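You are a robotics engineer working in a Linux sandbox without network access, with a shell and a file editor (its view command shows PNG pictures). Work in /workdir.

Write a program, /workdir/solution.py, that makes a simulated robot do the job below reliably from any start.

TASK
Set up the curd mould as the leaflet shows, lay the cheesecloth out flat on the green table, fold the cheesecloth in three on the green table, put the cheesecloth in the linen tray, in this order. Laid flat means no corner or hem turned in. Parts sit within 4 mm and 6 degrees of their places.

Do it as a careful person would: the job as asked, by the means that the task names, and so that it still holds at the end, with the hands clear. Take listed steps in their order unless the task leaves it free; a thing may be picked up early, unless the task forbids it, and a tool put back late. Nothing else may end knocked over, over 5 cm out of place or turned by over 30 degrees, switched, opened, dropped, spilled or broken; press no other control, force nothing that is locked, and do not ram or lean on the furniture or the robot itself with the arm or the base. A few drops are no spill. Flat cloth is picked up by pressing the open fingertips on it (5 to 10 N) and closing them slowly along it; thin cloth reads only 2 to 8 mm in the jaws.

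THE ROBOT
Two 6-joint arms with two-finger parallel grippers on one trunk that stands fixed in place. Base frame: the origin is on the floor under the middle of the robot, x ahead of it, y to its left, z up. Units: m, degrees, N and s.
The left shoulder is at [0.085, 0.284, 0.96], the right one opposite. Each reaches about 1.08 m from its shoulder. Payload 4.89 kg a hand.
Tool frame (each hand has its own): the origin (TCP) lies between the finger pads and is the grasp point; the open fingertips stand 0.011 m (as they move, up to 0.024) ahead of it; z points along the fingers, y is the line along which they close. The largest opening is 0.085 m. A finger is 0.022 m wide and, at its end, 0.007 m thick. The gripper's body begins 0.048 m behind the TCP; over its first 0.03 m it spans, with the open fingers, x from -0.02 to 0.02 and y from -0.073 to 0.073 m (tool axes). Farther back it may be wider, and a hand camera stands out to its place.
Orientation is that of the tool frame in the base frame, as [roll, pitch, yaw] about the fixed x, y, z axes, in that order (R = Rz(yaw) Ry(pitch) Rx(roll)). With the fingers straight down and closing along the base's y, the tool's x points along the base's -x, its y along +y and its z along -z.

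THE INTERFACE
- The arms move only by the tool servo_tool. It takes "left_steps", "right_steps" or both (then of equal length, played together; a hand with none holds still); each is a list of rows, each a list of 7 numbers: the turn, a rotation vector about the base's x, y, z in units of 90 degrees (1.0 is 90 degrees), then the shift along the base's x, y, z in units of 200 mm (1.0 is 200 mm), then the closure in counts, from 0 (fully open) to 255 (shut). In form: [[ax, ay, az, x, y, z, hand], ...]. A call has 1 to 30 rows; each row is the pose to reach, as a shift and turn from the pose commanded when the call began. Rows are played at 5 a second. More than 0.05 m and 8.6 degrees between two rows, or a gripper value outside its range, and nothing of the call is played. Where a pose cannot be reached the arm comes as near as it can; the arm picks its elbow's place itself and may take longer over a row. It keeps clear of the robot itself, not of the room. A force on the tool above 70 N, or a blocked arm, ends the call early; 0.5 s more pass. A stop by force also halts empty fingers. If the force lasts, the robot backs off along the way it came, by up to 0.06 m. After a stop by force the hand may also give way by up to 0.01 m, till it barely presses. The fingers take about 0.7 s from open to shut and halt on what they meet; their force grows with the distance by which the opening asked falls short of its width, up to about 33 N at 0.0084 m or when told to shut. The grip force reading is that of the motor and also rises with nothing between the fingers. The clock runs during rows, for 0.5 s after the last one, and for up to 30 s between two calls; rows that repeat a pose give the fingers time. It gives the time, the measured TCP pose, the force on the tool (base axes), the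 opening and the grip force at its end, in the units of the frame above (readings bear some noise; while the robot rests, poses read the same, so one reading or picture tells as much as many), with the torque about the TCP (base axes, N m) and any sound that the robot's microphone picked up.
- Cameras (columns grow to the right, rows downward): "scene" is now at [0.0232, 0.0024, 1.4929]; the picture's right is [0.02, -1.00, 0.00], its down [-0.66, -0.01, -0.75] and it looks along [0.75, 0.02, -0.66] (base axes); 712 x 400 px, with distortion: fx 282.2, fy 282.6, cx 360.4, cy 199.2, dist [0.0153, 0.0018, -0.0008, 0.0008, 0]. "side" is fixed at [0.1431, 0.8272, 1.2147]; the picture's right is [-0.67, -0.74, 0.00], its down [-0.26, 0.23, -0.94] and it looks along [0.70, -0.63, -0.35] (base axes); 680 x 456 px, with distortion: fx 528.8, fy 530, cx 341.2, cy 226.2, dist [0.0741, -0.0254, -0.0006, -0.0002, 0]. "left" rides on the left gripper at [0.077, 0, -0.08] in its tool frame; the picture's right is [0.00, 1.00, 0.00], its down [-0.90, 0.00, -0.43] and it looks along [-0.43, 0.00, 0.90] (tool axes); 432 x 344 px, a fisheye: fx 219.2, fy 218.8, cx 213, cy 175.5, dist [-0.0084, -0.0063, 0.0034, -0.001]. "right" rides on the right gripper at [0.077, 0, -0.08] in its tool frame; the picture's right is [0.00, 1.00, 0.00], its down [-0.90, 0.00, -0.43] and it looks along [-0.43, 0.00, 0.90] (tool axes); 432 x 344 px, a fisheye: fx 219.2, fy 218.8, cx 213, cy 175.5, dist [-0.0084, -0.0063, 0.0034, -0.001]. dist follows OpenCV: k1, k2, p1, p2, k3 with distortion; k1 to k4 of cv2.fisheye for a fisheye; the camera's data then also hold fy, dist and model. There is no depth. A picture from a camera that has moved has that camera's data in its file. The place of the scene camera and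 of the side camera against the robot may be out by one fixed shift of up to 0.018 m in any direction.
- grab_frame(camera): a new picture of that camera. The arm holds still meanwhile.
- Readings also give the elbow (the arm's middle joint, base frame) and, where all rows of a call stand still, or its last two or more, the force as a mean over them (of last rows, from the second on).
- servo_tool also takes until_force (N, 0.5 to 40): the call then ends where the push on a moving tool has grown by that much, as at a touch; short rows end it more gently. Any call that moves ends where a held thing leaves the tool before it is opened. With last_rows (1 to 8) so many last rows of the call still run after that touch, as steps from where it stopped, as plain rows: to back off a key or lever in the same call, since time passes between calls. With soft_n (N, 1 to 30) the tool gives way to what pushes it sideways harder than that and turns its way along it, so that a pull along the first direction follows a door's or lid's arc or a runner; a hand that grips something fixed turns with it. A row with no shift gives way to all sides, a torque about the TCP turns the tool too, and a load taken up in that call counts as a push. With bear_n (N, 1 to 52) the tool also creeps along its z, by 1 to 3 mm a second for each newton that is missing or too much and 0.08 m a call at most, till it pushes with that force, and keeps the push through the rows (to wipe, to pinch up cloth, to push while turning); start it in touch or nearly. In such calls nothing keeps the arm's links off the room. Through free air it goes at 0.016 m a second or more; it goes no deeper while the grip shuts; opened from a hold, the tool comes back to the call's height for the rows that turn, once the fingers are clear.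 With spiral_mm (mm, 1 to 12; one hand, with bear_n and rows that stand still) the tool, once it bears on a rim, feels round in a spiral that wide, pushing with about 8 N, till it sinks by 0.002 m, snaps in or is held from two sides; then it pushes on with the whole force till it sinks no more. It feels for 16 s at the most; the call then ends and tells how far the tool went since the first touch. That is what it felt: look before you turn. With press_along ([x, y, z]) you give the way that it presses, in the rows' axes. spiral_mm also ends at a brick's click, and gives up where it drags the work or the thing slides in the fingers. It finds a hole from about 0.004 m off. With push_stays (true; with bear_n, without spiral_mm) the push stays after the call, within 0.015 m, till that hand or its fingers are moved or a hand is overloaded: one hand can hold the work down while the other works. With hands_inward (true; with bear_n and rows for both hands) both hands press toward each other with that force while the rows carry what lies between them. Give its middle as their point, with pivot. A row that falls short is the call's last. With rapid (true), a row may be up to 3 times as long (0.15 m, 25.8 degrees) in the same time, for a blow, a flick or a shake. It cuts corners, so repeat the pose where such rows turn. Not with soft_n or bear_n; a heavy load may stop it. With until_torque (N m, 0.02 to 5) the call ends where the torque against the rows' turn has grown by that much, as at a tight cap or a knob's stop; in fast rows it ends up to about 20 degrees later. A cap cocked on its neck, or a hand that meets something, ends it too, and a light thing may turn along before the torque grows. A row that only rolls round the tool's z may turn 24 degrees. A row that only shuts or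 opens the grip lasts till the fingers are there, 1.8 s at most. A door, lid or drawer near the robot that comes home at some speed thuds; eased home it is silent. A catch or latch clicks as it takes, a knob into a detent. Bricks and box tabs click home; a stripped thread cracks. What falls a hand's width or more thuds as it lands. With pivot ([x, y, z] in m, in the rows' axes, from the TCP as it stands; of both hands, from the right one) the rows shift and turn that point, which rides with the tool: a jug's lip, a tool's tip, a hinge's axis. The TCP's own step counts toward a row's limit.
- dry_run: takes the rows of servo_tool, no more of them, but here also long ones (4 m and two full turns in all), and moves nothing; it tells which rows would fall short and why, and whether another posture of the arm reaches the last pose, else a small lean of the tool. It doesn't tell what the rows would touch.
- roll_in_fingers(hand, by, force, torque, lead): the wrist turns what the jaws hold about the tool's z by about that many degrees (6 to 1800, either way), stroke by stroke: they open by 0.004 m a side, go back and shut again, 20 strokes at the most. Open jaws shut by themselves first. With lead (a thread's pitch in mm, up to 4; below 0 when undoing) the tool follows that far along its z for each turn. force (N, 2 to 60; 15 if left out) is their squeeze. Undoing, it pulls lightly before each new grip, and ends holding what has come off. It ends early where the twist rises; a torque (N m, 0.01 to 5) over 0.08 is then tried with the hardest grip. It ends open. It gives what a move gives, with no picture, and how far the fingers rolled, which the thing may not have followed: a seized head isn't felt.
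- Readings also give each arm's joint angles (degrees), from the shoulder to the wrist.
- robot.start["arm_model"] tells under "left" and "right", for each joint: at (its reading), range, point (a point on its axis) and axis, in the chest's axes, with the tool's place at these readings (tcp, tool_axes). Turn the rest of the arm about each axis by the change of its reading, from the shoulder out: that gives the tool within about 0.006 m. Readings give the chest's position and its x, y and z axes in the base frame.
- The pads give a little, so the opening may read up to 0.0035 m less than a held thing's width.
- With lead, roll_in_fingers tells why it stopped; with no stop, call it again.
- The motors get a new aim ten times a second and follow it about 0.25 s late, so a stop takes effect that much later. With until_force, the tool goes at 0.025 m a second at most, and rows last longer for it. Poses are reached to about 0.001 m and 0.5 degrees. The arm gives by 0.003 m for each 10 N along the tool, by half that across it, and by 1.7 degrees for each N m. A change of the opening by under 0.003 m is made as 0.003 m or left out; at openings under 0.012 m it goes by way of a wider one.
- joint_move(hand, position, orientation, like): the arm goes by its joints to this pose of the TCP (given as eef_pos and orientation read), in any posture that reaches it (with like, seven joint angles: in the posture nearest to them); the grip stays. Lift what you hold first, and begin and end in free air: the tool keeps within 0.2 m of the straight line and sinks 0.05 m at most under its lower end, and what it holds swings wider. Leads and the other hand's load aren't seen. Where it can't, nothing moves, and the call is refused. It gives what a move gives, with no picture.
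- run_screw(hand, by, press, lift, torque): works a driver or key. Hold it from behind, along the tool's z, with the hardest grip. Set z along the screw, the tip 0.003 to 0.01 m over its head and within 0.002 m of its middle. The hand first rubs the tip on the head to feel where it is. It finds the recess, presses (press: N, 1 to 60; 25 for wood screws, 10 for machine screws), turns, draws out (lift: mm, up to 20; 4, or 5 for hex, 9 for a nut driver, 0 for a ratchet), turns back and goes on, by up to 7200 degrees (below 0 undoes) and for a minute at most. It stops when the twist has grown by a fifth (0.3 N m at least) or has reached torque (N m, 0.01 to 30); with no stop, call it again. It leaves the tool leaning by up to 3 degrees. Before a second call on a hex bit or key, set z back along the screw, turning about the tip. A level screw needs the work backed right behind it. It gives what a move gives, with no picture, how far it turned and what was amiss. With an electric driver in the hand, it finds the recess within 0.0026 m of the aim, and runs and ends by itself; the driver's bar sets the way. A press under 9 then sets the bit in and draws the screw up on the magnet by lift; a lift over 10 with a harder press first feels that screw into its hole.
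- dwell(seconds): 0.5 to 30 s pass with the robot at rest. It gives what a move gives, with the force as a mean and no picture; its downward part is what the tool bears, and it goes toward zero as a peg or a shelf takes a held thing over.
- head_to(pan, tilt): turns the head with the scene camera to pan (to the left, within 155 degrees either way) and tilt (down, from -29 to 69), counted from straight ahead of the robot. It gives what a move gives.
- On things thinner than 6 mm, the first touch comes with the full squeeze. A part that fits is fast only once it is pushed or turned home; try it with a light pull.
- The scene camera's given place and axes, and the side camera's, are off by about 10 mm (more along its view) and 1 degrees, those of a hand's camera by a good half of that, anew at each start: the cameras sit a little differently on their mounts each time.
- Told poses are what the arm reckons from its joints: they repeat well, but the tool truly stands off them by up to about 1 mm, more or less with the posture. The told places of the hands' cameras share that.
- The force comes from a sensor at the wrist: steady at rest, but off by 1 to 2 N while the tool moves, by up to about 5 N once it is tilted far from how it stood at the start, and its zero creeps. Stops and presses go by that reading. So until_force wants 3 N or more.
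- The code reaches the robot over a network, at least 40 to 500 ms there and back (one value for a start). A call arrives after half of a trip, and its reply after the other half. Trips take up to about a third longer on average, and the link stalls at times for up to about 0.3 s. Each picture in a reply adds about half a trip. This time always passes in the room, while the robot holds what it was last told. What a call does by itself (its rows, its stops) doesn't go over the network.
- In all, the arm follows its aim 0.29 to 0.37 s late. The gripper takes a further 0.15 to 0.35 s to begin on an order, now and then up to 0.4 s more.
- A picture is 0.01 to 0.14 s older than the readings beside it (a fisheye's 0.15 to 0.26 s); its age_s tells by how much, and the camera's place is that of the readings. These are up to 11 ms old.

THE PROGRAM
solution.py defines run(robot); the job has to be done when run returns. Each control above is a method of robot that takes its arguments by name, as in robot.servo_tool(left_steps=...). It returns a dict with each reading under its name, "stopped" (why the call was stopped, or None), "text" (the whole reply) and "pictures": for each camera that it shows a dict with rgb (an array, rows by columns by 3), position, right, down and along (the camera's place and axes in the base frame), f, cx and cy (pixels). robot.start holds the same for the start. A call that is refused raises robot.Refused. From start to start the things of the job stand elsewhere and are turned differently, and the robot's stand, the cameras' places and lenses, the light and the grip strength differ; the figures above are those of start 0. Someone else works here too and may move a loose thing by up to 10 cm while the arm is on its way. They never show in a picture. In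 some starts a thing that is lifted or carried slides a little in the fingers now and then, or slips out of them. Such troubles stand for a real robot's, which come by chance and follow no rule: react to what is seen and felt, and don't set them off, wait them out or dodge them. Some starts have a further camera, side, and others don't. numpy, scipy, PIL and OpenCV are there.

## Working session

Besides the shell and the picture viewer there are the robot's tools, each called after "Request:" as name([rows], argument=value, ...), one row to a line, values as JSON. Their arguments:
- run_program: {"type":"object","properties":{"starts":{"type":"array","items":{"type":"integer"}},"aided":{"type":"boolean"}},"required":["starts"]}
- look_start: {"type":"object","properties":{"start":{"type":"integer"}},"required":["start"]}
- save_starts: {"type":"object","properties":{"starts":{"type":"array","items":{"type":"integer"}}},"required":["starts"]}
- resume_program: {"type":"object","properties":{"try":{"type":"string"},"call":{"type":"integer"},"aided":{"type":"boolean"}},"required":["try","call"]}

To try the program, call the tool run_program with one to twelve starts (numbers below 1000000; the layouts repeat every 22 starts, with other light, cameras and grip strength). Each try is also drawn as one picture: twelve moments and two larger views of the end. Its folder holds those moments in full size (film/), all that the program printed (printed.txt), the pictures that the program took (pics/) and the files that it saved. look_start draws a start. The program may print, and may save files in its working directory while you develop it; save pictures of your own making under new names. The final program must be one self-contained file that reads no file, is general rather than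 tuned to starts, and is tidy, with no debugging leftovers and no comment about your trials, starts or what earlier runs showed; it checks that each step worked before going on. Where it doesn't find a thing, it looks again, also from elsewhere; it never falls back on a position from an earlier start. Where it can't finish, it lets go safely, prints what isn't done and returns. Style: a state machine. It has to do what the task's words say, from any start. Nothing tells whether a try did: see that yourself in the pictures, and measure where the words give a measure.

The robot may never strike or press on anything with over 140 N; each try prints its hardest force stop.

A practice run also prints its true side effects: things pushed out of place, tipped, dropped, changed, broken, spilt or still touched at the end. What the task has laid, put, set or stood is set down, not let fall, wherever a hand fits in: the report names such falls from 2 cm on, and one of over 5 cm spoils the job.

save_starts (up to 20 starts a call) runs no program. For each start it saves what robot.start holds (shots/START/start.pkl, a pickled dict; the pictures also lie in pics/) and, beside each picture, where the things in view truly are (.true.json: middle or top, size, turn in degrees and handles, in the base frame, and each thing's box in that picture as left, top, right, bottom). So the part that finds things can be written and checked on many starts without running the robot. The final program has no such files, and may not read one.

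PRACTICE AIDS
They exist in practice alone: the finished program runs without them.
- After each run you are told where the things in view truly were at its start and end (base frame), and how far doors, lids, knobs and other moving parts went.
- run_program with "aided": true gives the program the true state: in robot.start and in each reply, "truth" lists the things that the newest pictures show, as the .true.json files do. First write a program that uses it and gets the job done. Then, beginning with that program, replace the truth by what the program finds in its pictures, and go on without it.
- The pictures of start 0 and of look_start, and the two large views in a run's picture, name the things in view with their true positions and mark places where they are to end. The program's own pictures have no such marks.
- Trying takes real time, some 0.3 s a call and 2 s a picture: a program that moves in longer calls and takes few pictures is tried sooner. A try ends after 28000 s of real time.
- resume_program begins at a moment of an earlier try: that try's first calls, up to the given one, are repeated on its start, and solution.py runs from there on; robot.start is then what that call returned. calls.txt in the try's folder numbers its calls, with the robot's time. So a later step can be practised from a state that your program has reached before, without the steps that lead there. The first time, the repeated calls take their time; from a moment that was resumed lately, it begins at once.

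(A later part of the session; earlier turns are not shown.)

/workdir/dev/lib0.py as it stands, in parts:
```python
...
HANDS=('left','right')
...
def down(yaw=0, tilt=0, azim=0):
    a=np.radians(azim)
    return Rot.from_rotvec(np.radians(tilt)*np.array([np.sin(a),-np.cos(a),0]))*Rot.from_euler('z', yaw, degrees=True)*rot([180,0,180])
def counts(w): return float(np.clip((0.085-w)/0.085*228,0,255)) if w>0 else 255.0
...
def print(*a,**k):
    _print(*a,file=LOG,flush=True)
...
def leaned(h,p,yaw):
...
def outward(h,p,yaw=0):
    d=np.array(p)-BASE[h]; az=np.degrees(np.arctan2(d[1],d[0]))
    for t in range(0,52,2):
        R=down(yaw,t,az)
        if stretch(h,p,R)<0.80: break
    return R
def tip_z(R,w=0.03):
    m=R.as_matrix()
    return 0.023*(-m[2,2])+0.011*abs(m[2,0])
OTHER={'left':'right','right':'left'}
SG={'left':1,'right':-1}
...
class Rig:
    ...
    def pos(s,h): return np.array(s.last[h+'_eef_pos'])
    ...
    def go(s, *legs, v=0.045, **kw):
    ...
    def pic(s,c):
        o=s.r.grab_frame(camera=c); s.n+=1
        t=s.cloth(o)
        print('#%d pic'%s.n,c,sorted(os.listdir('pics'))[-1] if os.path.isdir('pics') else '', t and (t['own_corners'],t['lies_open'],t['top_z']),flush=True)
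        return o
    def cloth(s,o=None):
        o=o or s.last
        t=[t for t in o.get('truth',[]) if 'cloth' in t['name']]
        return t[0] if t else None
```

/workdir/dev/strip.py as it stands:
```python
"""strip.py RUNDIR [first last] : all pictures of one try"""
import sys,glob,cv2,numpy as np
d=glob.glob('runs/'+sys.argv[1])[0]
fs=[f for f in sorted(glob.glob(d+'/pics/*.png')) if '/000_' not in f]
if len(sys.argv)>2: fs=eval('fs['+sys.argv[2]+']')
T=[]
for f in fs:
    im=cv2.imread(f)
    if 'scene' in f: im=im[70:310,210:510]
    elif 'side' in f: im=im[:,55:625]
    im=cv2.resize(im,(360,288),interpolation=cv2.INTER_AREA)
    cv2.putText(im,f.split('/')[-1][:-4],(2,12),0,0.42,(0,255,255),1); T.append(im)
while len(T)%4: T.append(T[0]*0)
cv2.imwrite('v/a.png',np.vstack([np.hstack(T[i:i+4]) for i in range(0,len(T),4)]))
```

View /workdir/v/a.png

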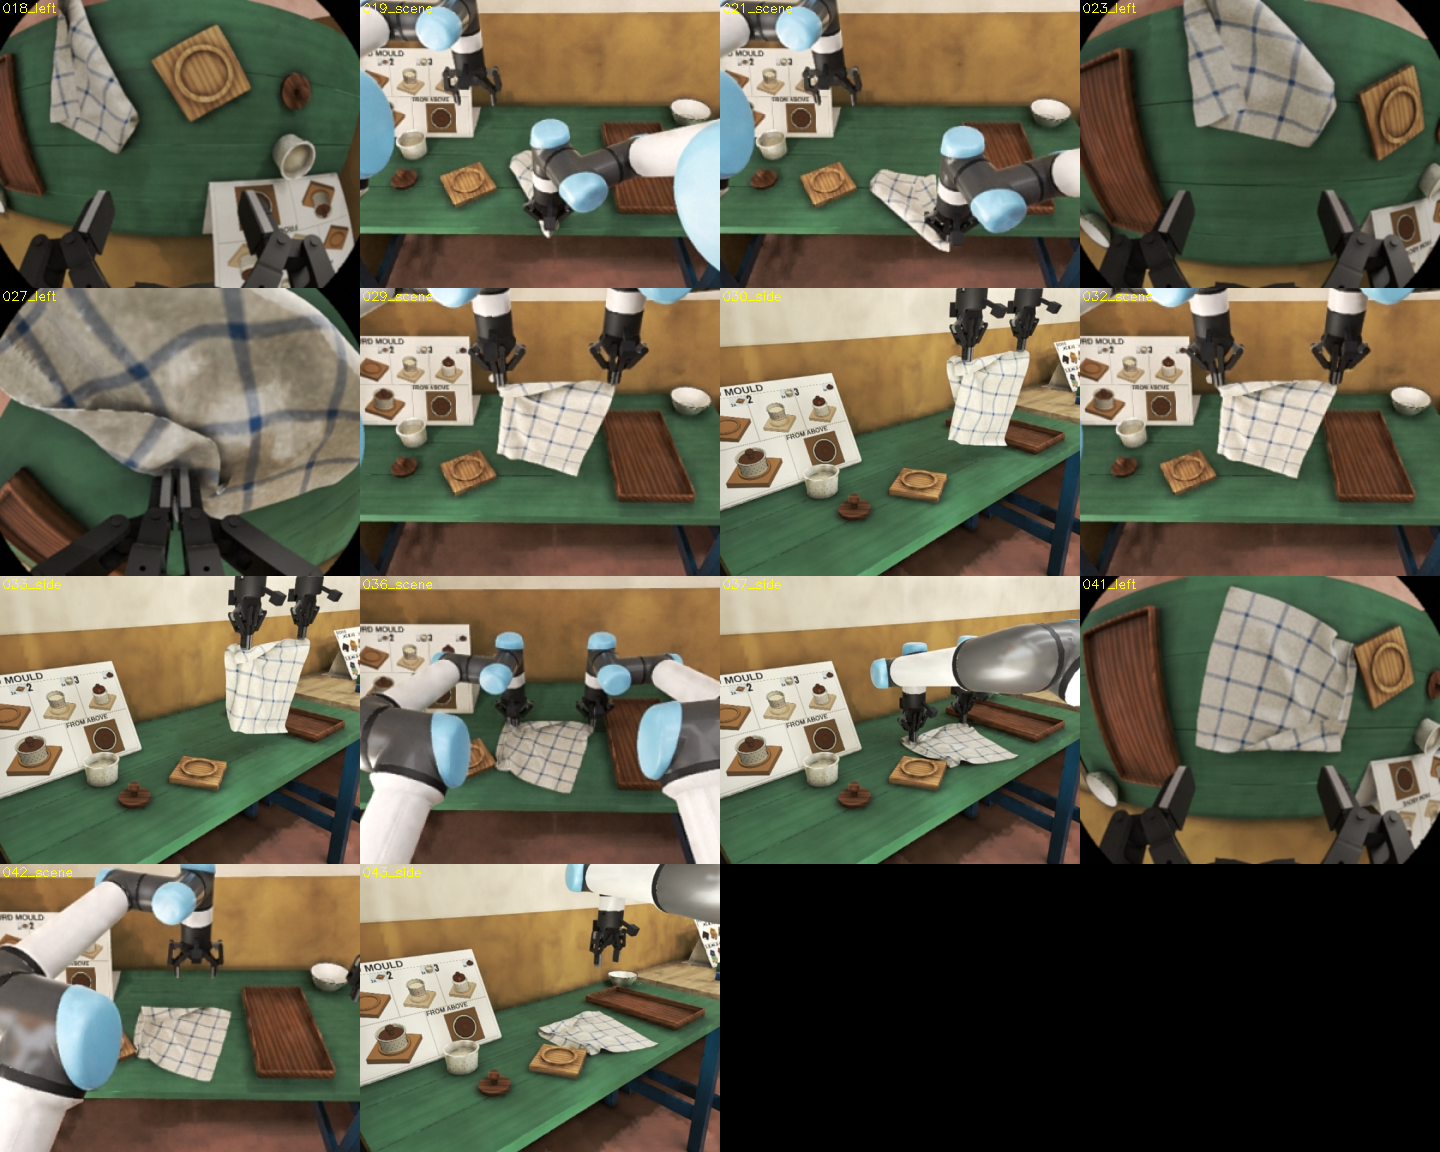

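```bash
cd /workdir; tail -8 runs/005_start0/calls.txt | cut -c1-200; tail -12 runs/005_start0/log.txt | cut -c1-260; echo; cat runs/006_start0/log.txt | cut -c1-260; for s in 5 27 49 71 93 115; do echo == $s; grep -v pic runs/007_start$s/log.txt | cut -c1-150; done
```

```text
29 48.5 s servo_tool
30 48.6 s grab_frame
31 48.9 s grab_frame
32 51.0 s servo_tool
33 54.6 s servo_tool
34 54.8 s grab_frame
35 55.0 s grab_frame
36 55.3 s grab_frame
#11 pic side 030_side.png ([[0.667, -0.081, 0.795], [0.691, -0.149, 1.083], [0.732, 0.115, 1.033], [0.744, 0.054, 0.865]], 0.14, 1.085)
#12 play t=42.4 real=191 left [0.6996, 0.1141, 1.0975] F[0.4, -3.8, 0.1] w0.0025 gf7 right [0.6991, -0.1534, 1.1004] F[0.1, 3.6, 0.0] w0.0013 gf33 stopped in row 3 (right hand): the force on the tool changed by as much as was asked; the commanded pose now lies
#13 pic scene 032_scene.png ([[0.662, -0.081, 0.799], [0.69, -0.153, 1.083], [0.73, 0.111, 1.032], [0.75, 0.08, 0.86]], 0.15, 1.086)
#14 pic side 033_side.png ([[0.665, -0.083, 0.8], [0.69, -0.153, 1.083], [0.73, 0.111, 1.032], [0.757, 0.089, 0.858]], 0.16, 1.086)
#15 play t=48.5 real=219 left [0.8945, 0.1099, 0.772] F[-0.3, -2.0, 2.2] w0.0020 gf6 right [0.8957, -0.1503, 0.7718] F[-0.4, 2.2, 0.3] w0.0013 gf33 
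#16 pic scene 036_scene.png ([[0.61, -0.06, 0.747], [0.887, -0.15, 0.754], [0.882, 0.133, 0.744], [0.701, 0.152, 0.763]], 0.73, 0.764)
#17 pic side 037_side.png ([[0.61, -0.06, 0.747], [0.887, -0.15, 0.754], [0.882, 0.133, 0.744], [0.701, 0.152, 0.763]], 0.73, 0.764)
#18 play t=51.0 real=233 left [0.8948, 0.11, 0.8317] F[-0.3, -0.3, 0.6] w0.0360 gf0 right [0.8961, -0.1503, 0.8321] F[-0.4, 0.3, 0.4] w0.0365 gf0 
#19 play t=54.6 real=241 left [0.7907, -0.0195, 0.9796] F[-0.6, 0.2, 0.3] w0.0848 gf0 right [0.5996, -0.4006, 1.0496] F[0.1, 0.4, 0.1] w0.0853 gf0 
#20 pic left 041_left.png ([[0.609, -0.061, 0.747], [0.909, -0.146, 0.744], [0.845, 0.142, 0.756], [0.702, 0.152, 0.763]], 0.77, 0.765)
#21 pic scene 042_scene.png ([[0.609, -0.061, 0.747], [0.909, -0.146, 0.744], [0.845, 0.142, 0.756], [0.702, 0.152, 0.763]], 0.77, 0.765)
#22 pic side 043_side.png ([[0.609, -0.061, 0.747], [0.909, -0.146, 0.744], [0.845, 0.142, 0.756], [0.702, 0.152, 0.763]], 0.77, 0.765)

#1 pic scene 048_scene.png ([[0.609, -0.061, 0.747], [0.909, -0.146, 0.744], [0.845, 0.142, 0.756], [0.702, 0.152, 0.763]], 0.77, 0.765)
#2 play t=59.4 real=151 left [0.6159, -0.0589, 0.8798] F[-0.2, 0.2, 0.5] w0.0848 gf0 right [0.9052, -0.1389, 0.8801] F[-0.2, 0.0, 0.2] w0.0853 gf0 
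#3 play t=61.0 real=155 left [0.6157, -0.0577, 0.7661] F[-0.4, -0.6, 0.6] w0.0405 gf0 right [0.9051, -0.1388, 0.766] F[-0.1, 0.2, 0.4] w0.0408 gf0 
#4 play t=68.1 real=186 left [0.6174, -0.0577, 0.7653] F[3.1, -1.6, 7.0] w0.0013 gf2 right [0.904, -0.1375, 0.7652] F[-3.3, 1.5, 6.3] w0.0020 gf4 
#5 pic left 054_left.png ([[0.616, -0.06, 0.74], [0.902, -0.138, 0.75], [0.839, 0.129, 0.748], [0.702, 0.152, 0.763]], 0.78, 0.765)
#6 pic right 055_right.png ([[0.616, -0.06, 0.74], [0.902, -0.138, 0.75], [0.839, 0.129, 0.748], [0.702, 0.152, 0.763]], 0.78, 0.765)
#7 play t=73.0 real=208 left [0.6981, 0.105, 1.0964] F[-0.4, -0.6, 0.0] w0.0008 gf0 right [0.7008, -0.1569, 1.097] F[-0.1, 0.2, -0.3] w0.0015 gf3 
#8 play t=76.0 real=216 left [0.7004, 0.1455, 1.0997] F[-0.6, -0.7, 0.1] w0.0008 gf0 right [0.7006, -0.1943, 1.0999] F[0.1, 0.1, -0.3] w0.0015 gf3 
#9 pic scene 059_scene.png ([[0.635, -0.237, 0.802], [0.698, -0.192, 1.085], [0.76, -0.26, 0.786], [0.818, -0.062, 0.741]], 0.22, 1.085)
#10 pic side 060_side.png ([[0.637, -0.236, 0.802], [0.698, -0.192, 1.084], [0.761, -0.259, 0.786], [0.818, -0.062, 0.741]], 0.22, 1.084)
#11 play t=81.2 real=245 left [0.6097, 0.1432, 0.7729] F[0.4, -0.3, 1.0] w0.0008 gf0 right [0.6181, -0.1921, 0.7937] F[14.6, -0.4, 44.3] w0.0032 gf7 
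#12 pic scene 063_scene.png ([[0.838, -0.245, 0.746], [0.617, -0.19, 0.777], [0.891, -0.176, 0.775], [0.872, -0.057, 0.741]], 0.33, 0.813)
#13 pic side 064_side.png ([[0.837, -0.245, 0.746], [0.617, -0.19, 0.777], [0.891, -0.176, 0.775], [0.872, -0.057, 0.741]], 0.33, 0.813)
#14 play t=84.6 real=262 left [0.6097, 0.1431, 0.8321] F[-0.2, -0.3, 0.0] w0.0355 gf0 right [0.6092, -0.1929, 0.8318] F[0.0, 0.1, 0.0] w0.0355 gf0 
#15 play t=86.7 real=265 left [0.7899, -0.0261, 0.9811] F[-0.6, -0.4, 0.7] w0.0848 gf0 right [0.5998, -0.4002, 1.0506] F[-0.2, 0.2, 0.5] w0.0848 gf0 
#16 pic left 068_left.png ([[0.833, -0.246, 0.747], [0.613, -0.177, 0.742], [0.892, -0.18, 0.775], [0.872, -0.057, 0.741]], 0.32, 0.809)
#17 pic scene 069_scene.png ([[0.833, -0.246, 0.747], [0.613, -0.177, 0.742], [0.892, -0.18, 0.775], [0.872, -0.057, 0.741]], 0.32, 0.809)
#18 pic side 070_side.png ([[0.833, -0.246, 0.747], [0.613, -0.177, 0.742], [0.892, -0.18, 0.775], [0.872, -0.057, 0.741]], 0.32, 0.809)
== 5
#1 play t=2.8 real=2 right [0.6599, -0.0417, 0.766] F[0.1, -0.1, 0.1] w0.0400 gf0 
variant 0
#2 play t=5.4 real=5 right [0.6598, -0.0418, 0.7637] F[-2.3, -0.7, 6.6] w0.0000 gf16 
#3 play t=6.6 real=7 right [0.6598, -0.0418, 0.7637] F[-2.5, -0.5, 7.1] w0.0000 gf16 
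#4 play t=7.7 real=8 right [0.6602, -0.0421, 0.7714] F[0.2, 0.5, -0.3] w0.0000 gf17 
#5 play t=9.1 real=9 right [0.6603, -0.0421, 0.7714] F[0.2, 0.7, -0.2] w0.0000 gf16 
#6 play t=10.3 real=10 right [0.6601, -0.042, 0.8313] F[-0.2, 0.2, 0.2] w0.0000 gf17 
#7 play t=12.7 real=14 right [0.8178, -0.079, 0.7661] F[-0.1, 0.1, 0.1] w0.0405 gf0 
variant 0
#8 play t=16.3 real=27 right [0.8187, -0.0784, 0.7652] F[0.4, 0.3, 6.1] w0.0000 gf17 
#9 play t=17.5 real=30 right [0.8188, -0.0784, 0.7652] F[0.5, 0.0, 6.5] w0.0000 gf17 
#10 play t=18.7 real=34 right [0.8178, -0.0793, 0.7706] F[0.2, -0.3, -0.6] w0.0000 gf17 stopped in row 2 (right hand): the held thing left the tool; t
#11 play t=20.1 real=36 right [0.8179, -0.0793, 0.7709] F[0.4, 0.1, -0.4] w0.0000 gf17 
#12 play t=21.3 real=38 right [0.8175, -0.0794, 0.8307] F[0.6, -0.2, -0.5] w0.0000 gf17 
#14 play t=23.5 real=41 right [0.8175, -0.0794, 0.8305] F[0.3, 0.2, -0.1] w0.0000 gf17 
== 27
#1 play t=3.0 real=3 right [0.6605, -0.0415, 0.7661] F[-0.5, -0.6, 0.3] w0.0409 gf0 
variant 1
#2 play t=4.4 real=4 right [0.66, -0.0416, 0.7621] F[-2.2, -0.7, 9.2] w0.0412 gf0 
#3 play t=7.8 real=7 right [0.6602, -0.0414, 0.7636] F[-0.3, 2.2, 5.9] w0.0000 gf19 
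#4 play t=9.0 real=9 right [0.6602, -0.0414, 0.7636] F[-0.4, 2.3, 6.0] w0.0000 gf20 
#5 play t=10.2 real=10 right [0.66, -0.0416, 0.7708] F[0.0, -0.2, -0.3] w0.0000 gf19 
#6 play t=11.6 real=11 right [0.6601, -0.0416, 0.7708] F[0.1, -0.2, -0.4] w0.0000 gf19 
#7 play t=12.8 real=12 right [0.6599, -0.0415, 0.831] F[-0.3, -0.3, -0.6] w0.0000 gf19 
#8 play t=15.2 real=16 right [0.8185, -0.0794, 0.7659] F[-0.3, -0.2, 0.5] w0.0403 gf0 
variant 1
#9 play t=16.6 real=20 right [0.8187, -0.0785, 0.7628] F[-1.6, -0.1, 8.2] w0.0412 gf2 
#10 play t=20.0 real=29 right [0.8187, -0.0787, 0.7648] F[0.4, 1.4, 7.1] w0.0016 gf32 
#11 play t=21.2 real=32 right [0.8187, -0.0787, 0.7648] F[0.4, 1.3, 7.1] w0.0016 gf32 
#12 play t=22.4 real=36 right [0.8185, -0.0793, 0.7708] F[0.2, -0.5, -0.2] w0.0016 gf32 
#13 play t=23.8 real=39 right [0.8185, -0.0793, 0.7708] F[0.0, -0.1, -0.1] w0.0016 gf32 
#14 play t=25.0 real=42 right [0.8184, -0.0793, 0.8306] F[-0.2, -0.4, 0.2] w0.0016 gf32 
#16 play t=27.1 real=48 right [0.8183, -0.0792, 0.831] F[0.1, -0.1, 0.2] w0.0000 gf27 
== 49
#1 play t=2.6 real=3 right [0.6605, -0.0416, 0.7659] F[0.1, 0.3, 0.4] w0.0407 gf0 
variant 2
#2 play t=4.0 real=4 right [0.6605, -0.0413, 0.7624] F[-1.6, -0.7, 8.8] w0.0410 gf1 
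#3 play t=6.1 real=6 right [0.6606, -0.0418, 0.7641] F[-1.0, -0.6, 7.6] w0.0000 gf18 
#4 play t=7.3 real=8 right [0.6606, -0.0418, 0.7641] F[-1.0, -1.0, 7.6] w0.0000 gf18 
#5 play t=8.4 real=9 right [0.6602, -0.0419, 0.7705] F[0.5, -0.1, -0.3] w0.0000 gf18 stopped in row 2 (right hand): the held thing left the tool; the 
#6 play t=9.8 real=10 right [0.6602, -0.0419, 0.7706] F[0.7, -0.1, -0.1] w0.0000 gf18 
#7 play t=11.1 real=12 right [0.66, -0.0418, 0.83] F[0.4, -0.1, -0.5] w0.0000 gf18 
#8 play t=13.5 real=15 right [0.818, -0.079, 0.7665] F[0.3, -0.3, 0.9] w0.0403 gf0 
variant 2
#9 play t=14.9 real=19 right [0.8183, -0.0787, 0.7633] F[-1.6, -0.4, 7.5] w0.0410 gf1 
#10 play t=16.6 real=24 right [0.8192, -0.0787, 0.7651] F[0.8, 0.9, 6.8] w0.0000 gf13 
#11 play t=17.8 real=28 right [0.8191, -0.0787, 0.7651] F[1.1, 1.1, 6.9] w0.0000 gf13 
#12 play t=19.0 real=30 right [0.8183, -0.0791, 0.7714] F[0.2, -0.1, -0.1] w0.0000 gf13 stopped in row 2 (right hand): the held thing left the tool; t
#13 play t=20.4 real=32 right [0.8184, -0.0791, 0.7715] F[0.4, -0.3, 0.1] w0.0000 gf13 
#14 play t=21.6 real=34 right [0.8181, -0.0792, 0.8306] F[0.2, -0.1, -0.5] w0.0000 gf14 
#16 play t=23.9 real=37 right [0.8181, -0.0791, 0.8309] F[0.0, -0.1, -0.4] w0.0000 gf18 
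== 71
#1 play t=2.8 real=3 right [0.66, -0.0415, 0.7659] F[0.2, -0.2, 0.3] w0.0408 gf0 
variant 3
#2 play t=4.5 real=4 right [0.6602, -0.0419, 0.7621] F[-0.1, -0.1, 0.9] w0.0408 gf0 stopped in row 4 (right hand): the force on the tool changed by as
#3 play t=6.7 real=6 right [0.6603, -0.0422, 0.7634] F[-1.3, -0.5, 3.7] w0.0000 gf21 
#4 play t=8.1 real=8 right [0.6603, -0.0422, 0.7634] F[-1.1, -0.3, 4.0] w0.0000 gf20 
#5 play t=9.5 real=9 right [0.6599, -0.0421, 0.7721] F[-0.2, 0.2, -0.2] w0.0000 gf20 
#6 play t=11.2 real=11 right [0.66, -0.042, 0.7721] F[-0.1, 0.1, -0.4] w0.0000 gf20 
#7 play t=12.6 real=12 right [0.6602, -0.042, 0.8321] F[0.3, -0.1, -0.7] w0.0000 gf20 
#8 play t=15.1 real=16 right [0.8182, -0.0792, 0.7662] F[-0.1, 0.1, -0.1] w0.0408 gf0 
variant 3
#9 play t=16.6 real=20 right [0.8184, -0.0793, 0.7634] F[-0.2, 0.1, 0.6] w0.0408 gf0 stopped in row 3 (right hand): the force on the tool changed by a
#10 play t=18.5 real=26 right [0.8185, -0.0791, 0.7648] F[0.4, -0.1, 3.0] w0.0000 gf16 
#11 play t=19.9 real=30 right [0.8185, -0.0791, 0.7648] F[0.3, 0.1, 3.1] w0.0000 gf17 
#12 play t=21.2 real=34 right [0.8181, -0.0791, 0.7732] F[-0.2, 0.1, -0.5] w0.0000 gf17 stopped in row 2 (right hand): the held thing left the tool; t
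#13 play t=22.7 real=36 right [0.8182, -0.0791, 0.7731] F[-0.5, 0.1, -0.5] w0.0000 gf17 
#14 play t=24.1 real=37 right [0.8185, -0.0793, 0.8333] F[-0.1, 0.2, -0.4] w0.0000 gf16 
#16 play t=26.9 real=41 right [0.8184, -0.0793, 0.8332] F[0.1, 0.3, -0.1] w0.0000 gf21 
== 93
#1 play t=2.4 real=2 right [0.6596, -0.0413, 0.7664] F[0.1, 0.1, 0.5] w0.0405 gf0 
variant 4
#2 play t=3.9 real=4 right [0.66, -0.0424, 0.7628] F[-0.5, 0.1, 1.6] w0.0405 gf1 stopped in row 4 (right hand): the force on the tool changed by as mu
#3 play t=7.8 real=7 right [0.6596, -0.0416, 0.7643] F[-1.1, -0.2, 2.4] w0.0000 gf21 
#4 play t=9.0 real=9 right [0.6596, -0.0416, 0.7643] F[-1.0, 0.0, 2.6] w0.0000 gf20 
#5 play t=10.2 real=10 right [0.6598, -0.0416, 0.7737] F[-0.3, 0.1, -0.3] w0.0000 gf21 
#6 play t=11.6 real=12 right [0.6598, -0.0416, 0.7735] F[-0.4, 0.3, -0.4] w0.0000 gf21 
#7 play t=12.8 real=13 right [0.6599, -0.0415, 0.833] F[0.0, -0.6, -0.5] w0.0000 gf20 
#8 play t=15.2 real=16 right [0.818, -0.0798, 0.7661] F[-0.5, -0.4, 0.6] w0.0401 gf0 
variant 4
#9 play t=16.7 real=21 right [0.8181, -0.0796, 0.7642] F[0.1, 0.3, 1.0] w0.0401 gf0 stopped in row 4 (right hand): the force on the tool changed by as
#10 play t=20.5 real=30 right [0.8184, -0.0788, 0.7655] F[0.1, 0.1, 2.4] w0.0000 gf17 
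#11 play t=21.7 real=34 right [0.8184, -0.0788, 0.7655] F[0.3, 0.1, 2.2] w0.0000 gf16 
#12 play t=22.9 real=37 right [0.8183, -0.0789, 0.7749] F[-0.3, -0.1, 0.4] w0.0000 gf16 
#13 play t=24.3 real=38 right [0.8183, -0.079, 0.7748] F[-0.5, -0.2, -0.2] w0.0000 gf17 
#14 play t=25.4 real=40 right [0.8185, -0.0791, 0.8347] F[0.1, 0.2, 0.3] w0.0000 gf18 
#16 play t=27.7 real=43 right [0.8185, -0.0791, 0.8347] F[0.3, 0.3, 0.3] w0.0000 gf23 
== 115
#1 play t=2.7 real=3 right [0.6596, -0.042, 0.7661] F[-0.7, -0.1, 0.0] w0.0400 gf0 
variant 5
#2 play t=4.0 real=4 right [0.6593, -0.0423, 0.7626] F[-0.8, -0.7, 0.4] w0.0400 gf0 stopped in row 3 (right hand): the force on the tool changed by as
#3 play t=5.6 real=5 right [0.6603, -0.0423, 0.7655] F[-0.2, -0.1, -0.4] w0.0000 gf17 
#4 play t=6.8 real=7 right [0.6603, -0.0423, 0.7655] F[-0.3, 0.1, -0.5] w0.0000 gf18 
#5 play t=7.9 real=9 right [0.6603, -0.0424, 0.7758] F[-0.5, -0.2, -0.3] w0.0000 gf18 
#6 play t=9.3 real=10 right [0.6603, -0.0424, 0.7756] F[-0.5, -0.1, -0.4] w0.0000 gf17 
#7 play t=10.4 real=11 right [0.6599, -0.0423, 0.8354] F[-0.4, 0.0, -0.2] w0.0000 gf17 
#8 play t=12.8 real=15 right [0.8182, -0.0792, 0.7663] F[-0.4, 0.2, 0.6] w0.0409 gf0 
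variant 5
#9 play t=14.1 real=19 right [0.8183, -0.0791, 0.764] F[-0.4, -0.4, 0.9] w0.0409 gf0 stopped in row 3 (right hand): the force on the tool changed by a
#10 play t=15.6 real=23 right [0.8182, -0.0789, 0.7668] F[-0.6, 0.1, -0.1] w0.0000 gf15 
#11 play t=16.8 real=25 right [0.8182, -0.0789, 0.7668] F[-1.0, 0.1, -0.2] w0.0000 gf16 
#12 play t=17.9 real=26 right [0.8184, -0.0789, 0.7769] F[-0.4, -0.8, 0.5] w0.0000 gf16 
#13 play t=19.3 real=28 right [0.8183, -0.0789, 0.7767] F[-0.4, -0.8, 0.3] w0.0000 gf16 
#14 play t=20.4 real=29 right [0.818, -0.0788, 0.8373] F[0.1, 0.4, -0.3] w0.0000 gf16 
#16 play t=22.6 real=32 right [0.8179, -0.0788, 0.8372] F[0.0, 0.4, -0.2] w0.0000 gf17 
```

```bash
cd /workdir; cat > dev/e8.py <<'EOF'
def cyaw(d,ref=0):
    y=np.degrees(np.arctan2(d[1],d[0]))-90
    return (y-ref+90)%180-90+ref
def pinch2(b,spec,w=0.03,z=0.74,force=7,rows=6):
    up={};lo={}
    for h,(xy,yaw) in spec.items():
        R=leaned(h,[xy[0],xy[1],0.80],yaw); ax=R.as_matrix()[:,2]
        p=np.array([xy[0],xy[1],z])-ax*0.023; p[2]=z+tip_z(R)
        up[h]=(p+[0,0,0.04],R,counts(w)); lo[h]=(p+[0,0,0.003],)
    b.go(up,{**lo,'v':0.02})
    b.go({**{h:() for h in spec},'n':3},bear_n=force,press_along=[0,0,-1])
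    b.go({**{h:(None,None,255.) for h in spec},'n':rows},bear_n=force,press_along=[0,0,-1])
def run(robot):
    b=Rig(robot); b.pic('scene')
    oc=np.array(b.cloth()['own_corners']); yc=-0.025; cen=np.array(b.cloth()['centre'])
    spec={}
    for h,k in(('left',0),('right',1)):
        d=cen[:2]-oc[k,:2]; d/=np.linalg.norm(d)
        spec[h]=(oc[k,:2]+0.010*d,cyaw(d))
    print(spec)
    b.go({h:([*spec[h][0],0.88],leaned(h,[*spec[h][0],0.88],spec[h][1])) for h in HANDS})
    for h in HANDS: pinch2(b,{h:spec[h]})
    b.pic('left');b.pic('right')
    if min(b.last[h+'_width'] for h in HANDS)<0.0009: return
    b.go({h:(b.pos(h)+[0,0,0.05],) for h in HANDS},{'left':([0.7,yc+0.13,1.1],down(45)),'right':([0.7,yc-0.13,1.1],down(-45))})
    b.go({'left':([0.7,yc+0.165,1.1],),'right':([0.7,yc-0.165,1.1],),'v':0.004},until_force=3)
    b.pic('scene');b.pic('side')
    s=(b.pos('left')[1]-b.pos('right')[1])/2-0.002
    def both(x,z,**k):
        return {**{h:([x,yc+SG[h]*s,z],outward(h,[x,yc+SG[h]*s,z],45*SG[h])) for h in HANDS},**k}
    b.go(both(0.90,1.10),{**both(0.90,1.10),'n':2},both(0.88,1.04),both(0.68,0.82),both(0.615,0.772,v=0.02))
    b.pic('scene');b.pic('side')
    b.go({h:(None,None,counts(0.03)) for h in HANDS},{h:(b.pos(h)+[0,0,0.06],) for h in HANDS})
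    b.go({'right':([0.6,-0.4,1.05],down(),0),'left':([0.79,yc,0.98],down(),0)})
    b.pic('left');b.pic('scene');b.pic('side')
EOF
cat dev/lib0.py dev/e8.py > solution.py
```

```text
(no output)
```

Request:
resume_program(try="005_start0", call=36, aided=true)

```text
start 0: the program ran to its end; ended at 96 s after 22 calls; force stops 0; side effects: none; picture: runs/009_start0/film.png
truly, at the start (base frame, m): draining board middle [0.731, 0.243, 0.753], turned 31.0 degrees; white curd mould middle [0.887, 0.454, 0.769], turned -78.0 degrees; wooden follower middle [0.749, 0.444, 0.762], turned -129.0 degrees; cheesecloth middle [0.844, 0.016, 0.759], its own corners [[0.807, -0.012, 0.741], [0.858, -0.083, 0.742], [0.817, 0.095, 0.758], [0.823, 0.095, 0.741]], 19% lying open; green table top [0.875, 0.05, 0.74], turned -90.0 degrees; cheese tray top [0.825, -0.3, 0.746], turned -90.0 degrees; linen tray middle [0.825, -0.3, 0.755], turned -90.0 degrees; leaflet middle [1.064, 0.48, 0.873], turned -90.0 degrees
truly, at the end (base frame, m): draining board middle [0.731, 0.243, 0.753], turned 31.0 degrees; white curd mould middle [0.887, 0.454, 0.769], turned -78.0 degrees; wooden follower middle [0.749, 0.444, 0.762], turned -129.0 degrees; cheesecloth middle [0.741, -0.015, 0.743], its own corners [[0.603, 0.131, 0.753], [0.589, -0.157, 0.748], [0.9, -0.167, 0.741], [0.87, 0.148, 0.744]], 90% lying open; green table top [0.875, 0.05, 0.74], turned -90.0 degrees; cheese tray top [0.825, -0.3, 0.746], turned -90.0 degrees; linen tray middle [0.825, -0.3, 0.755], turned -90.0 degrees
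```

```bash
cd /workdir; cut -c1-230 runs/009_start0/log.txt; python dev/strip.py '009_start0' '-11:'
```

```text
#1 pic scene 049_scene.png ([[0.609, -0.061, 0.747], [0.909, -0.146, 0.744], [0.845, 0.142, 0.756], [0.702, 0.152, 0.763]], 0.77, 0.765)
{'left': (array([ 0.61796287, -0.05656525]), np.float64(-63.674178244875606)), 'right': (array([ 0.90385504, -0.13742507]), np.float64(30.963756532073518))}
#2 play t=59.2 real=9 left [0.6167, -0.0583, 0.8803] F[0.0, -0.2, 0.2] w0.0848 gf0 right [0.9041, -0.1372, 0.8813] F[0.0, -0.1, -0.1] w0.0853 gf0 
#3 play t=61.6 real=13 left [0.6183, -0.0559, 0.7664] F[-0.1, -0.3, 0.3] w0.0355 gf0 
#4 play t=63.0 real=18 left [0.619, -0.0556, 0.764] F[-0.3, 1.2, 8.3] w0.0360 gf1 
#5 play t=70.7 real=36 left [0.6196, -0.0561, 0.7655] F[1.3, 0.7, 6.4] w0.0015 gf14 
#6 play t=73.1 real=42 right [0.9041, -0.1373, 0.7644] F[-0.4, 0.1, 1.1] w0.0355 gf0 
#7 play t=74.5 real=45 right [0.9041, -0.1373, 0.7641] F[-1.4, -0.7, 8.2] w0.0355 gf1 
#8 play t=77.8 real=54 right [0.9036, -0.1362, 0.7656] F[-1.6, 1.2, 7.5] w0.0013 gf29 
#9 pic left 060_left.png ([[0.62, -0.056, 0.753], [0.89, -0.144, 0.75], [0.836, 0.124, 0.746], [0.703, 0.153, 0.764]], 0.77, 0.766)
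#10 pic right 061_right.png ([[0.62, -0.056, 0.753], [0.89, -0.144, 0.75], [0.836, 0.124, 0.746], [0.703, 0.153, 0.764]], 0.77, 0.766)
#11 play t=82.5 real=73 left [0.6988, 0.1048, 1.0967] F[-0.7, -0.2, 0.7] w0.0015 gf13 right [0.6999, -0.1563, 1.0957] F[0.2, 0.0, -0.1] w0.0013 gf29 
#12 play t=84.4 real=78 left [0.6996, 0.1213, 1.0985] F[-0.3, -2.8, 0.0] w0.0015 gf13 right [0.7009, -0.1714, 1.0983] F[0.6, 2.3, -0.2] w0.0013 gf30 stopped in row 6 (left hand): the force on the tool changed by as much as was ask
#13 pic scene 065_scene.png ([[0.7, 0.122, 1.086], [0.693, -0.162, 1.086], [0.707, -0.166, 0.772], [0.642, 0.127, 0.786]], 0.11, 1.086)
#14 pic side 066_side.png ([[0.7, 0.122, 1.086], [0.693, -0.162, 1.086], [0.706, -0.165, 0.772], [0.647, 0.123, 0.785]], 0.1, 1.086)
#15 play t=89.9 real=97 left [0.6156, 0.119, 0.773] F[0.9, -1.5, 3.2] w0.0015 gf13 right [0.6143, -0.1698, 0.772] F[0.5, 1.1, 0.2] w0.0013 gf29 
#16 pic scene 069_scene.png ([[0.617, 0.12, 0.761], [0.606, -0.161, 0.76], [0.9, -0.167, 0.741], [0.87, 0.148, 0.744]], 0.88, 0.761)
#17 pic side 070_side.png ([[0.617, 0.12, 0.761], [0.606, -0.161, 0.76], [0.9, -0.167, 0.741], [0.87, 0.148, 0.744]], 0.88, 0.761)
#18 play t=92.3 real=106 left [0.6153, 0.1199, 0.8312] F[-0.1, -1.0, 0.5] w0.0355 gf0 right [0.6147, -0.1699, 0.8317] F[0.1, 0.0, -0.2] w0.0365 gf0 
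#19 play t=94.9 real=109 left [0.7901, -0.0251, 0.9803] F[0.3, -0.1, -0.1] w0.0853 gf0 right [0.5997, -0.4002, 1.0502] F[-0.1, -0.3, 0.1] w0.0848 gf0 
#20 pic left 073_left.png ([[0.603, 0.131, 0.753], [0.589, -0.157, 0.748], [0.9, -0.167, 0.741], [0.87, 0.148, 0.744]], 0.9, 0.767)
#21 pic scene 075_scene.png ([[0.603, 0.131, 0.753], [0.589, -0.157, 0.748], [0.9, -0.167, 0.741], [0.87, 0.148, 0.744]], 0.9, 0.767)
#22 pic side 076_side.png ([[0.603, 0.131, 0.753], [0.589, -0.157, 0.748], [0.9, -0.167, 0.741], [0.87, 0.148, 0.744]], 0.9, 0.767)
```

View /workdir/v/a.png

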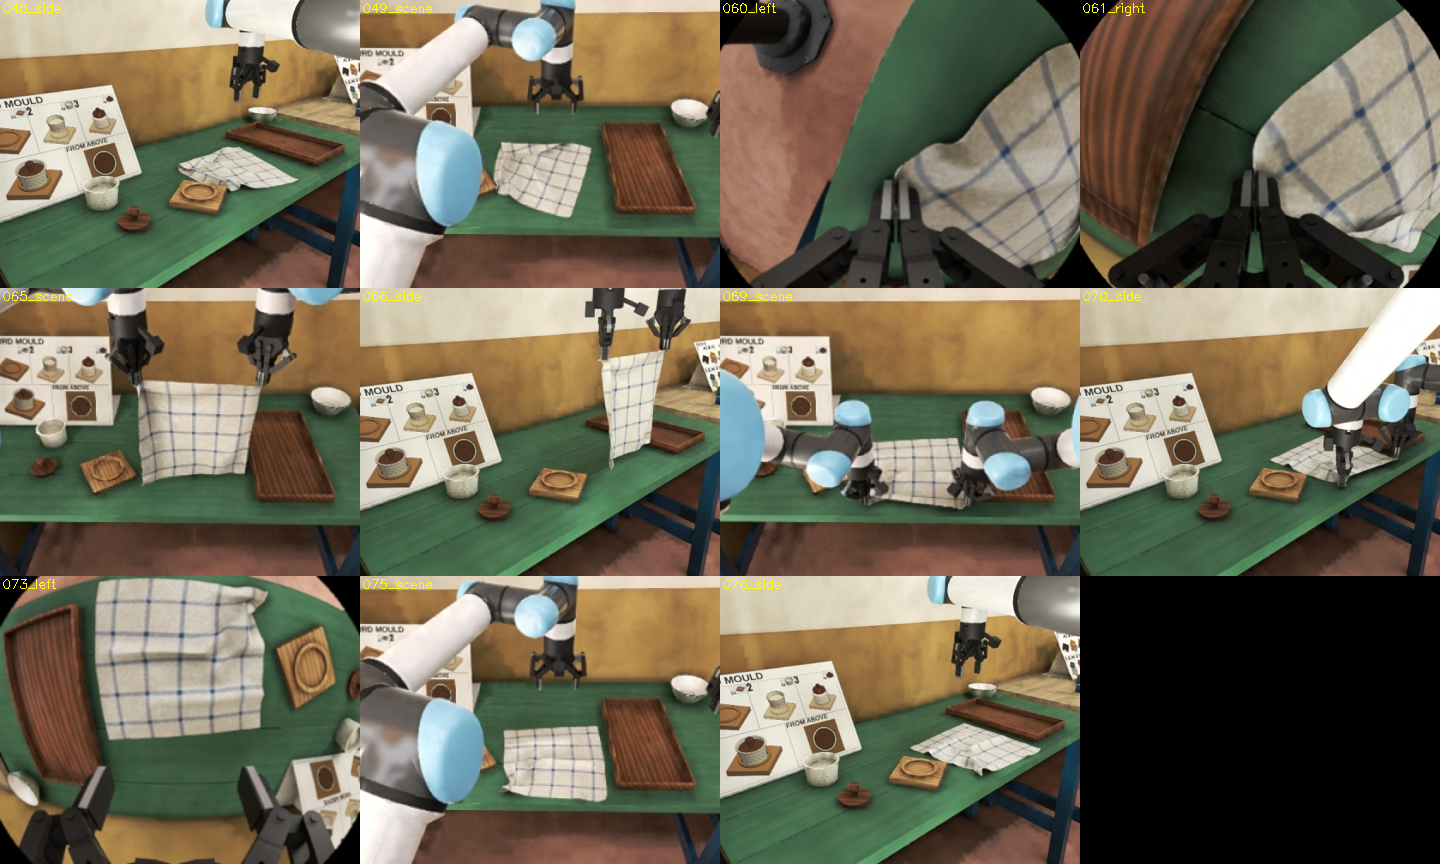

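```bash
cd /workdir; cat >> dev/lib0.py <<'EOF'
def cyaw(d,ref=0):
    y=np.degrees(np.arctan2(d[1],d[0]))-90
    return (y-ref+90)%180-90+ref
def pinch2(b,spec,w=0.03,z=0.74,force=7,rows=6):
    up={};lo={}
    for h,(xy,yaw) in spec.items():
        R=leaned(h,[xy[0],xy[1],0.80],yaw); ax=R.as_matrix()[:,2]
        p=np.array([xy[0],xy[1],z])-ax*0.023; p[2]=z+tip_z(R)
        up[h]=(p+[0,0,0.04],R,counts(w)); lo[h]=(p+[0,0,0.003],)
    b.go(up,{**lo,'v':0.02})
    b.go({**{h:() for h in spec},'n':3},bear_n=force,press_along=[0,0,-1])
    b.go({**{h:(None,None,255.) for h in spec},'n':rows},bear_n=force,press_along=[0,0,-1])
EOF
cat > dev/e9.py <<'EOF'
def run(robot):
    b=Rig(robot); yc=-0.025
    s=(b.pos('left')[1]-b.pos('right')[1])/2-0.001
    def both(x,z,yaw,**k):
        return {**{h:([x,yc+SG[h]*s,z],outward(h,[x,yc+SG[h]*s,z],yaw*SG[h])) for h in HANDS},**k}
    b.go(both(0.54,1.1,90),both(0.54,0.90,90),both(0.60,0.80,90))
    b.pic('side')
    b.go(both(0.88,0.785,90,v=0.03),both(0.895,0.772,90,v=0.01))
    b.pic('scene');b.pic('side')
    b.go({h:(None,None,counts(0.03)) for h in HANDS},{h:(b.pos(h)+[0,0,0.06],) for h in HANDS})
    b.go({'right':([0.6,-0.4,1.05],down(),0),'left':([0.83,yc,0.98],down(),0)})
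    b.pic('left');b.pic('scene');b.pic('side')
EOF
cat dev/lib0.py dev/e9.py > solution.py; sed -n 46,52p runs/009_start0/calls.txt
```

```text
46 78.2 s grab_frame
47 82.5 s servo_tool
48 84.4 s servo_tool
49 84.6 s grab_frame
50 84.8 s grab_frame
51 89.9 s servo_tool
52 90.0 s grab_frame
```

Request:
resume_program(try="009_start0", call=50, aided=true)

```text
start 0: the program ran to its end; ended at 99 s after 10 calls; force stops 0; side effects: none; picture: runs/010_start0/film.png
truly, at the start (base frame, m): draining board middle [0.731, 0.243, 0.753], turned 31.0 degrees; white curd mould middle [0.887, 0.454, 0.769], turned -78.0 degrees; wooden follower middle [0.749, 0.444, 0.762], turned -129.0 degrees; cheesecloth middle [0.844, 0.016, 0.759], its own corners [[0.807, -0.012, 0.741], [0.858, -0.083, 0.742], [0.817, 0.095, 0.758], [0.823, 0.095, 0.741]], 19% lying open; green table top [0.875, 0.05, 0.74], turned -90.0 degrees; cheese tray top [0.825, -0.3, 0.746], turned -90.0 degrees; linen tray middle [0.825, -0.3, 0.755], turned -90.0 degrees; leaflet middle [1.064, 0.48, 0.873], turned -90.0 degrees
truly, at the end (base frame, m): draining board middle [0.731, 0.243, 0.753], turned 31.0 degrees; white curd mould middle [0.887, 0.454, 0.769], turned -78.0 degrees; wooden follower middle [0.749, 0.444, 0.762], turned -129.0 degrees; cheesecloth middle [0.762, 0.001, 0.741], its own corners [[0.91, 0.152, 0.741], [0.918, -0.148, 0.741], [0.602, -0.154, 0.741], [0.612, 0.163, 0.744]], 98% lying open; green table top [0.875, 0.05, 0.74], turned -90.0 degrees; cheese tray top [0.825, -0.3, 0.746], turned -90.0 degrees; linen tray middle [0.825, -0.3, 0.755], turned -90.0 degrees
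```

```bash
cd /workdir; cut -c1-230 runs/010_start0/log.txt; python dev/strip.py '010_start0' '-6:'; tail -3 runs/010_start0/calls.txt
```

```text
#1 play t=88.5 real=109 left [0.5989, 0.1191, 0.8002] F[-0.3, -4.6, 0.6] w0.0015 gf13 right [0.5986, -0.1698, 0.8006] F[0.5, 3.6, -0.1] w0.0013 gf28 
#2 pic side 069_side.png ([[0.599, 0.121, 0.788], [0.598, -0.158, 0.789], [0.564, -0.154, 0.484], [0.556, 0.142, 0.495]], 0.15, 0.789)
#3 play t=91.9 real=124 left [0.8956, 0.1199, 0.774] F[-1.3, -4.9, 3.8] w0.0015 gf13 right [0.8953, -0.1692, 0.7723] F[-0.2, 4.4, 0.2] w0.0013 gf29 
#4 pic scene 072_scene.png ([[0.895, 0.121, 0.762], [0.895, -0.157, 0.761], [0.6, -0.154, 0.741], [0.611, 0.162, 0.744]], 0.94, 0.762)
#5 pic side 073_side.png ([[0.895, 0.121, 0.762], [0.895, -0.157, 0.761], [0.6, -0.154, 0.741], [0.611, 0.162, 0.744]], 0.94, 0.762)
#6 play t=95.3 real=137 left [0.8965, 0.1219, 0.8314] F[-0.4, -0.4, 0.1] w0.0355 gf0 right [0.8957, -0.1708, 0.8305] F[0.2, 0.1, -0.8] w0.0365 gf0 
#7 play t=98.6 real=141 left [0.8275, -0.0238, 0.9794] F[-0.3, -0.3, 0.5] w0.0848 gf0 right [0.5996, -0.4, 1.0506] F[-0.1, 0.2, 0.5] w0.0853 gf0 
#8 pic left 077_left.png ([[0.91, 0.152, 0.741], [0.918, -0.148, 0.741], [0.602, -0.154, 0.741], [0.612, 0.163, 0.744]], 0.98, 0.754)
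#9 pic scene 078_scene.png ([[0.91, 0.152, 0.741], [0.918, -0.148, 0.741], [0.602, -0.154, 0.741], [0.612, 0.163, 0.744]], 0.98, 0.754)
#10 pic side 079_side.png ([[0.91, 0.152, 0.741], [0.918, -0.148, 0.741], [0.602, -0.154, 0.741], [0.612, 0.163, 0.744]], 0.98, 0.754)
58 98.7 s grab_frame
59 99.0 s grab_frame
60 99.2 s grab_frame
```

View /workdir/v/a.png

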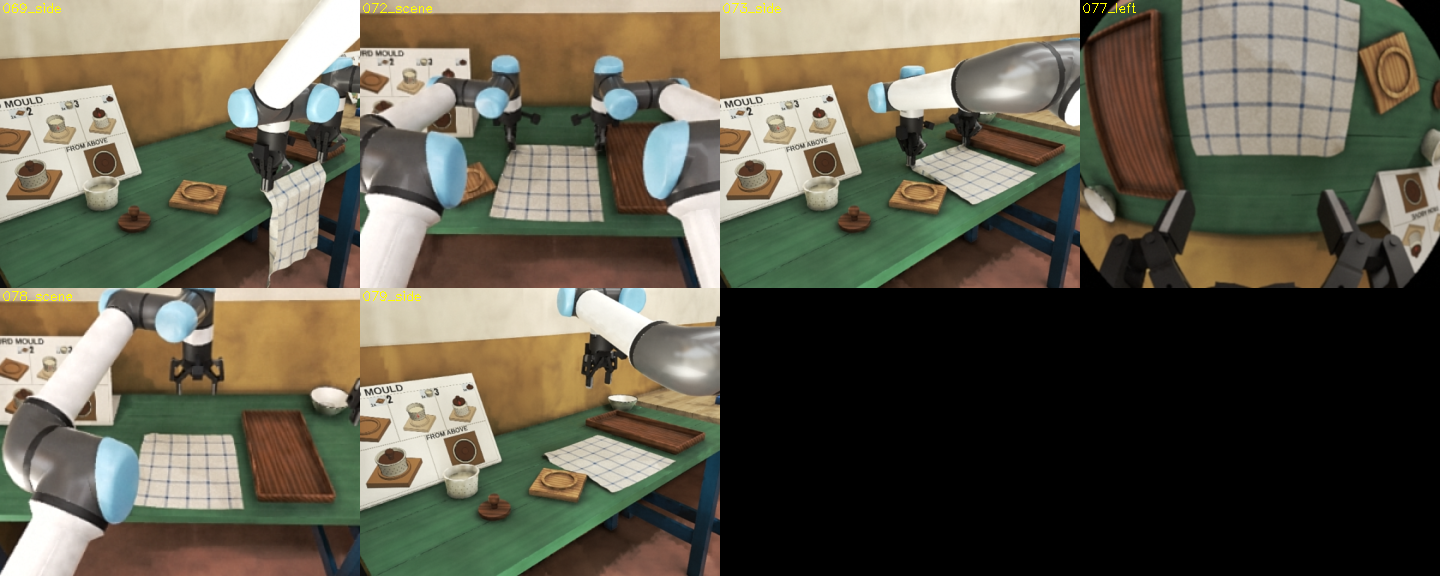

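```bash
cd /workdir; cat > dev/e10.py <<'EOF'
def run(robot):
    b=Rig(robot); b.pic('scene'); L=0.316
    def corners():
        oc=np.array(b.cloth(b.pic('scene'))['own_corners']); return oc
    oc=np.array(b.cloth()['own_corners'])
    def pose(h,xy,z): 
        p=np.r_[xy,z]; return (p,outward(h,p,90*SG[h]))
    def fold(A,B,frac):
        # A: hand->corner to lift, B: hand->opposite corner
        spec={};u={}
        for h in HANDS:
            u[h]=(B[h]-A[h])/np.linalg.norm(B[h]-A[h]); t=A[OTHER[h]]-A[h]; t/=np.linalg.norm(t)
            spec[h]=A[h]+0.007*u[h]+0.014*t
        b.go({h:(*pose(h,spec[h],0.87),counts(0.03)) for h in HANDS})
        b.go({h:pose(h,spec[h],0.80) for h in HANDS},{**{h:pose(h,spec[h],0.766) for h in HANDS},'v':0.02})
        b.go({**{h:() for h in HANDS},'n':3},bear_n=7,press_along=[0,0,-1])
        b.go({**{h:(None,None,255.) for h in HANDS},'n':6},bear_n=7,press_along=[0,0,-1])
        b.pic('left');b.pic('right')
        legs=[]; D=frac*L-0.014
        for a in np.linspace(0,np.pi,13)[1:]:
            legs.append({h:pose(h,spec[h]+u[h]*D*(1-np.cos(a))/2,0.772+0.075*np.sin(a)) for h in HANDS})
        b.go(*legs[:6]); b.pic('side'); b.go(*legs[6:]); b.pic('side')
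        b.go({h:(None,None,counts(0.03)) for h in HANDS},{h:(b.pos(h)+[0,0,0.06],) for h in HANDS})
        b.pic('side')
    fold({'left':oc[3,:2],'right':oc[2,:2]},{'left':oc[0,:2],'right':oc[1,:2]},2/3)
    fold({'left':oc[0,:2],'right':oc[1,:2]},{'left':oc[3,:2],'right':oc[2,:2]},2/3-0.02)
    b.go({'right':([0.6,-0.4,1.05],down(),0),'left':([0.80,0,0.95],down(),0)})
    b.pic('left');b.pic('scene');b.pic('side')
EOF
cat dev/lib0.py dev/e10.py > solution.py
```

```text
(no output)
```

Request:
resume_program(try="010_start0", call=60, aided=true)

```text
start 0: the program ran to its end; ended at 137 s after 29 calls; force stops 1, the hardest at 70 N; side effects: none; picture: runs/011_start0/film.png
truly, at the start (base frame, m): draining board middle [0.731, 0.243, 0.753], turned 31.0 degrees; white curd mould middle [0.887, 0.454, 0.769], turned -78.0 degrees; wooden follower middle [0.749, 0.444, 0.762], turned -129.0 degrees; cheesecloth middle [0.844, 0.016, 0.759], its own corners [[0.807, -0.012, 0.741], [0.858, -0.083, 0.742], [0.817, 0.095, 0.758], [0.823, 0.095, 0.741]], 19% lying open; green table top [0.875, 0.05, 0.74], turned -90.0 degrees; cheese tray top [0.825, -0.3, 0.746], turned -90.0 degrees; linen tray middle [0.825, -0.3, 0.755], turned -90.0 degrees; leaflet middle [1.064, 0.48, 0.873], turned -90.0 degrees
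truly, at the end (base frame, m): draining board middle [0.731, 0.243, 0.753], turned 31.0 degrees; white curd mould middle [0.887, 0.454, 0.769], turned -78.0 degrees; wooden follower middle [0.749, 0.444, 0.762], turned -129.0 degrees; cheesecloth middle [0.785, -0.016, 0.745], its own corners [[0.914, 0.147, 0.741], [0.907, -0.157, 0.741], [0.807, -0.148, 0.758], [0.612, 0.074, 0.741]], 71% lying open; green table top [0.875, 0.05, 0.74], turned -90.0 degrees; cheese tray top [0.825, -0.3, 0.746], turned -90.0 degrees; linen tray middle [0.825, -0.3, 0.755], turned -90.0 degrees
```

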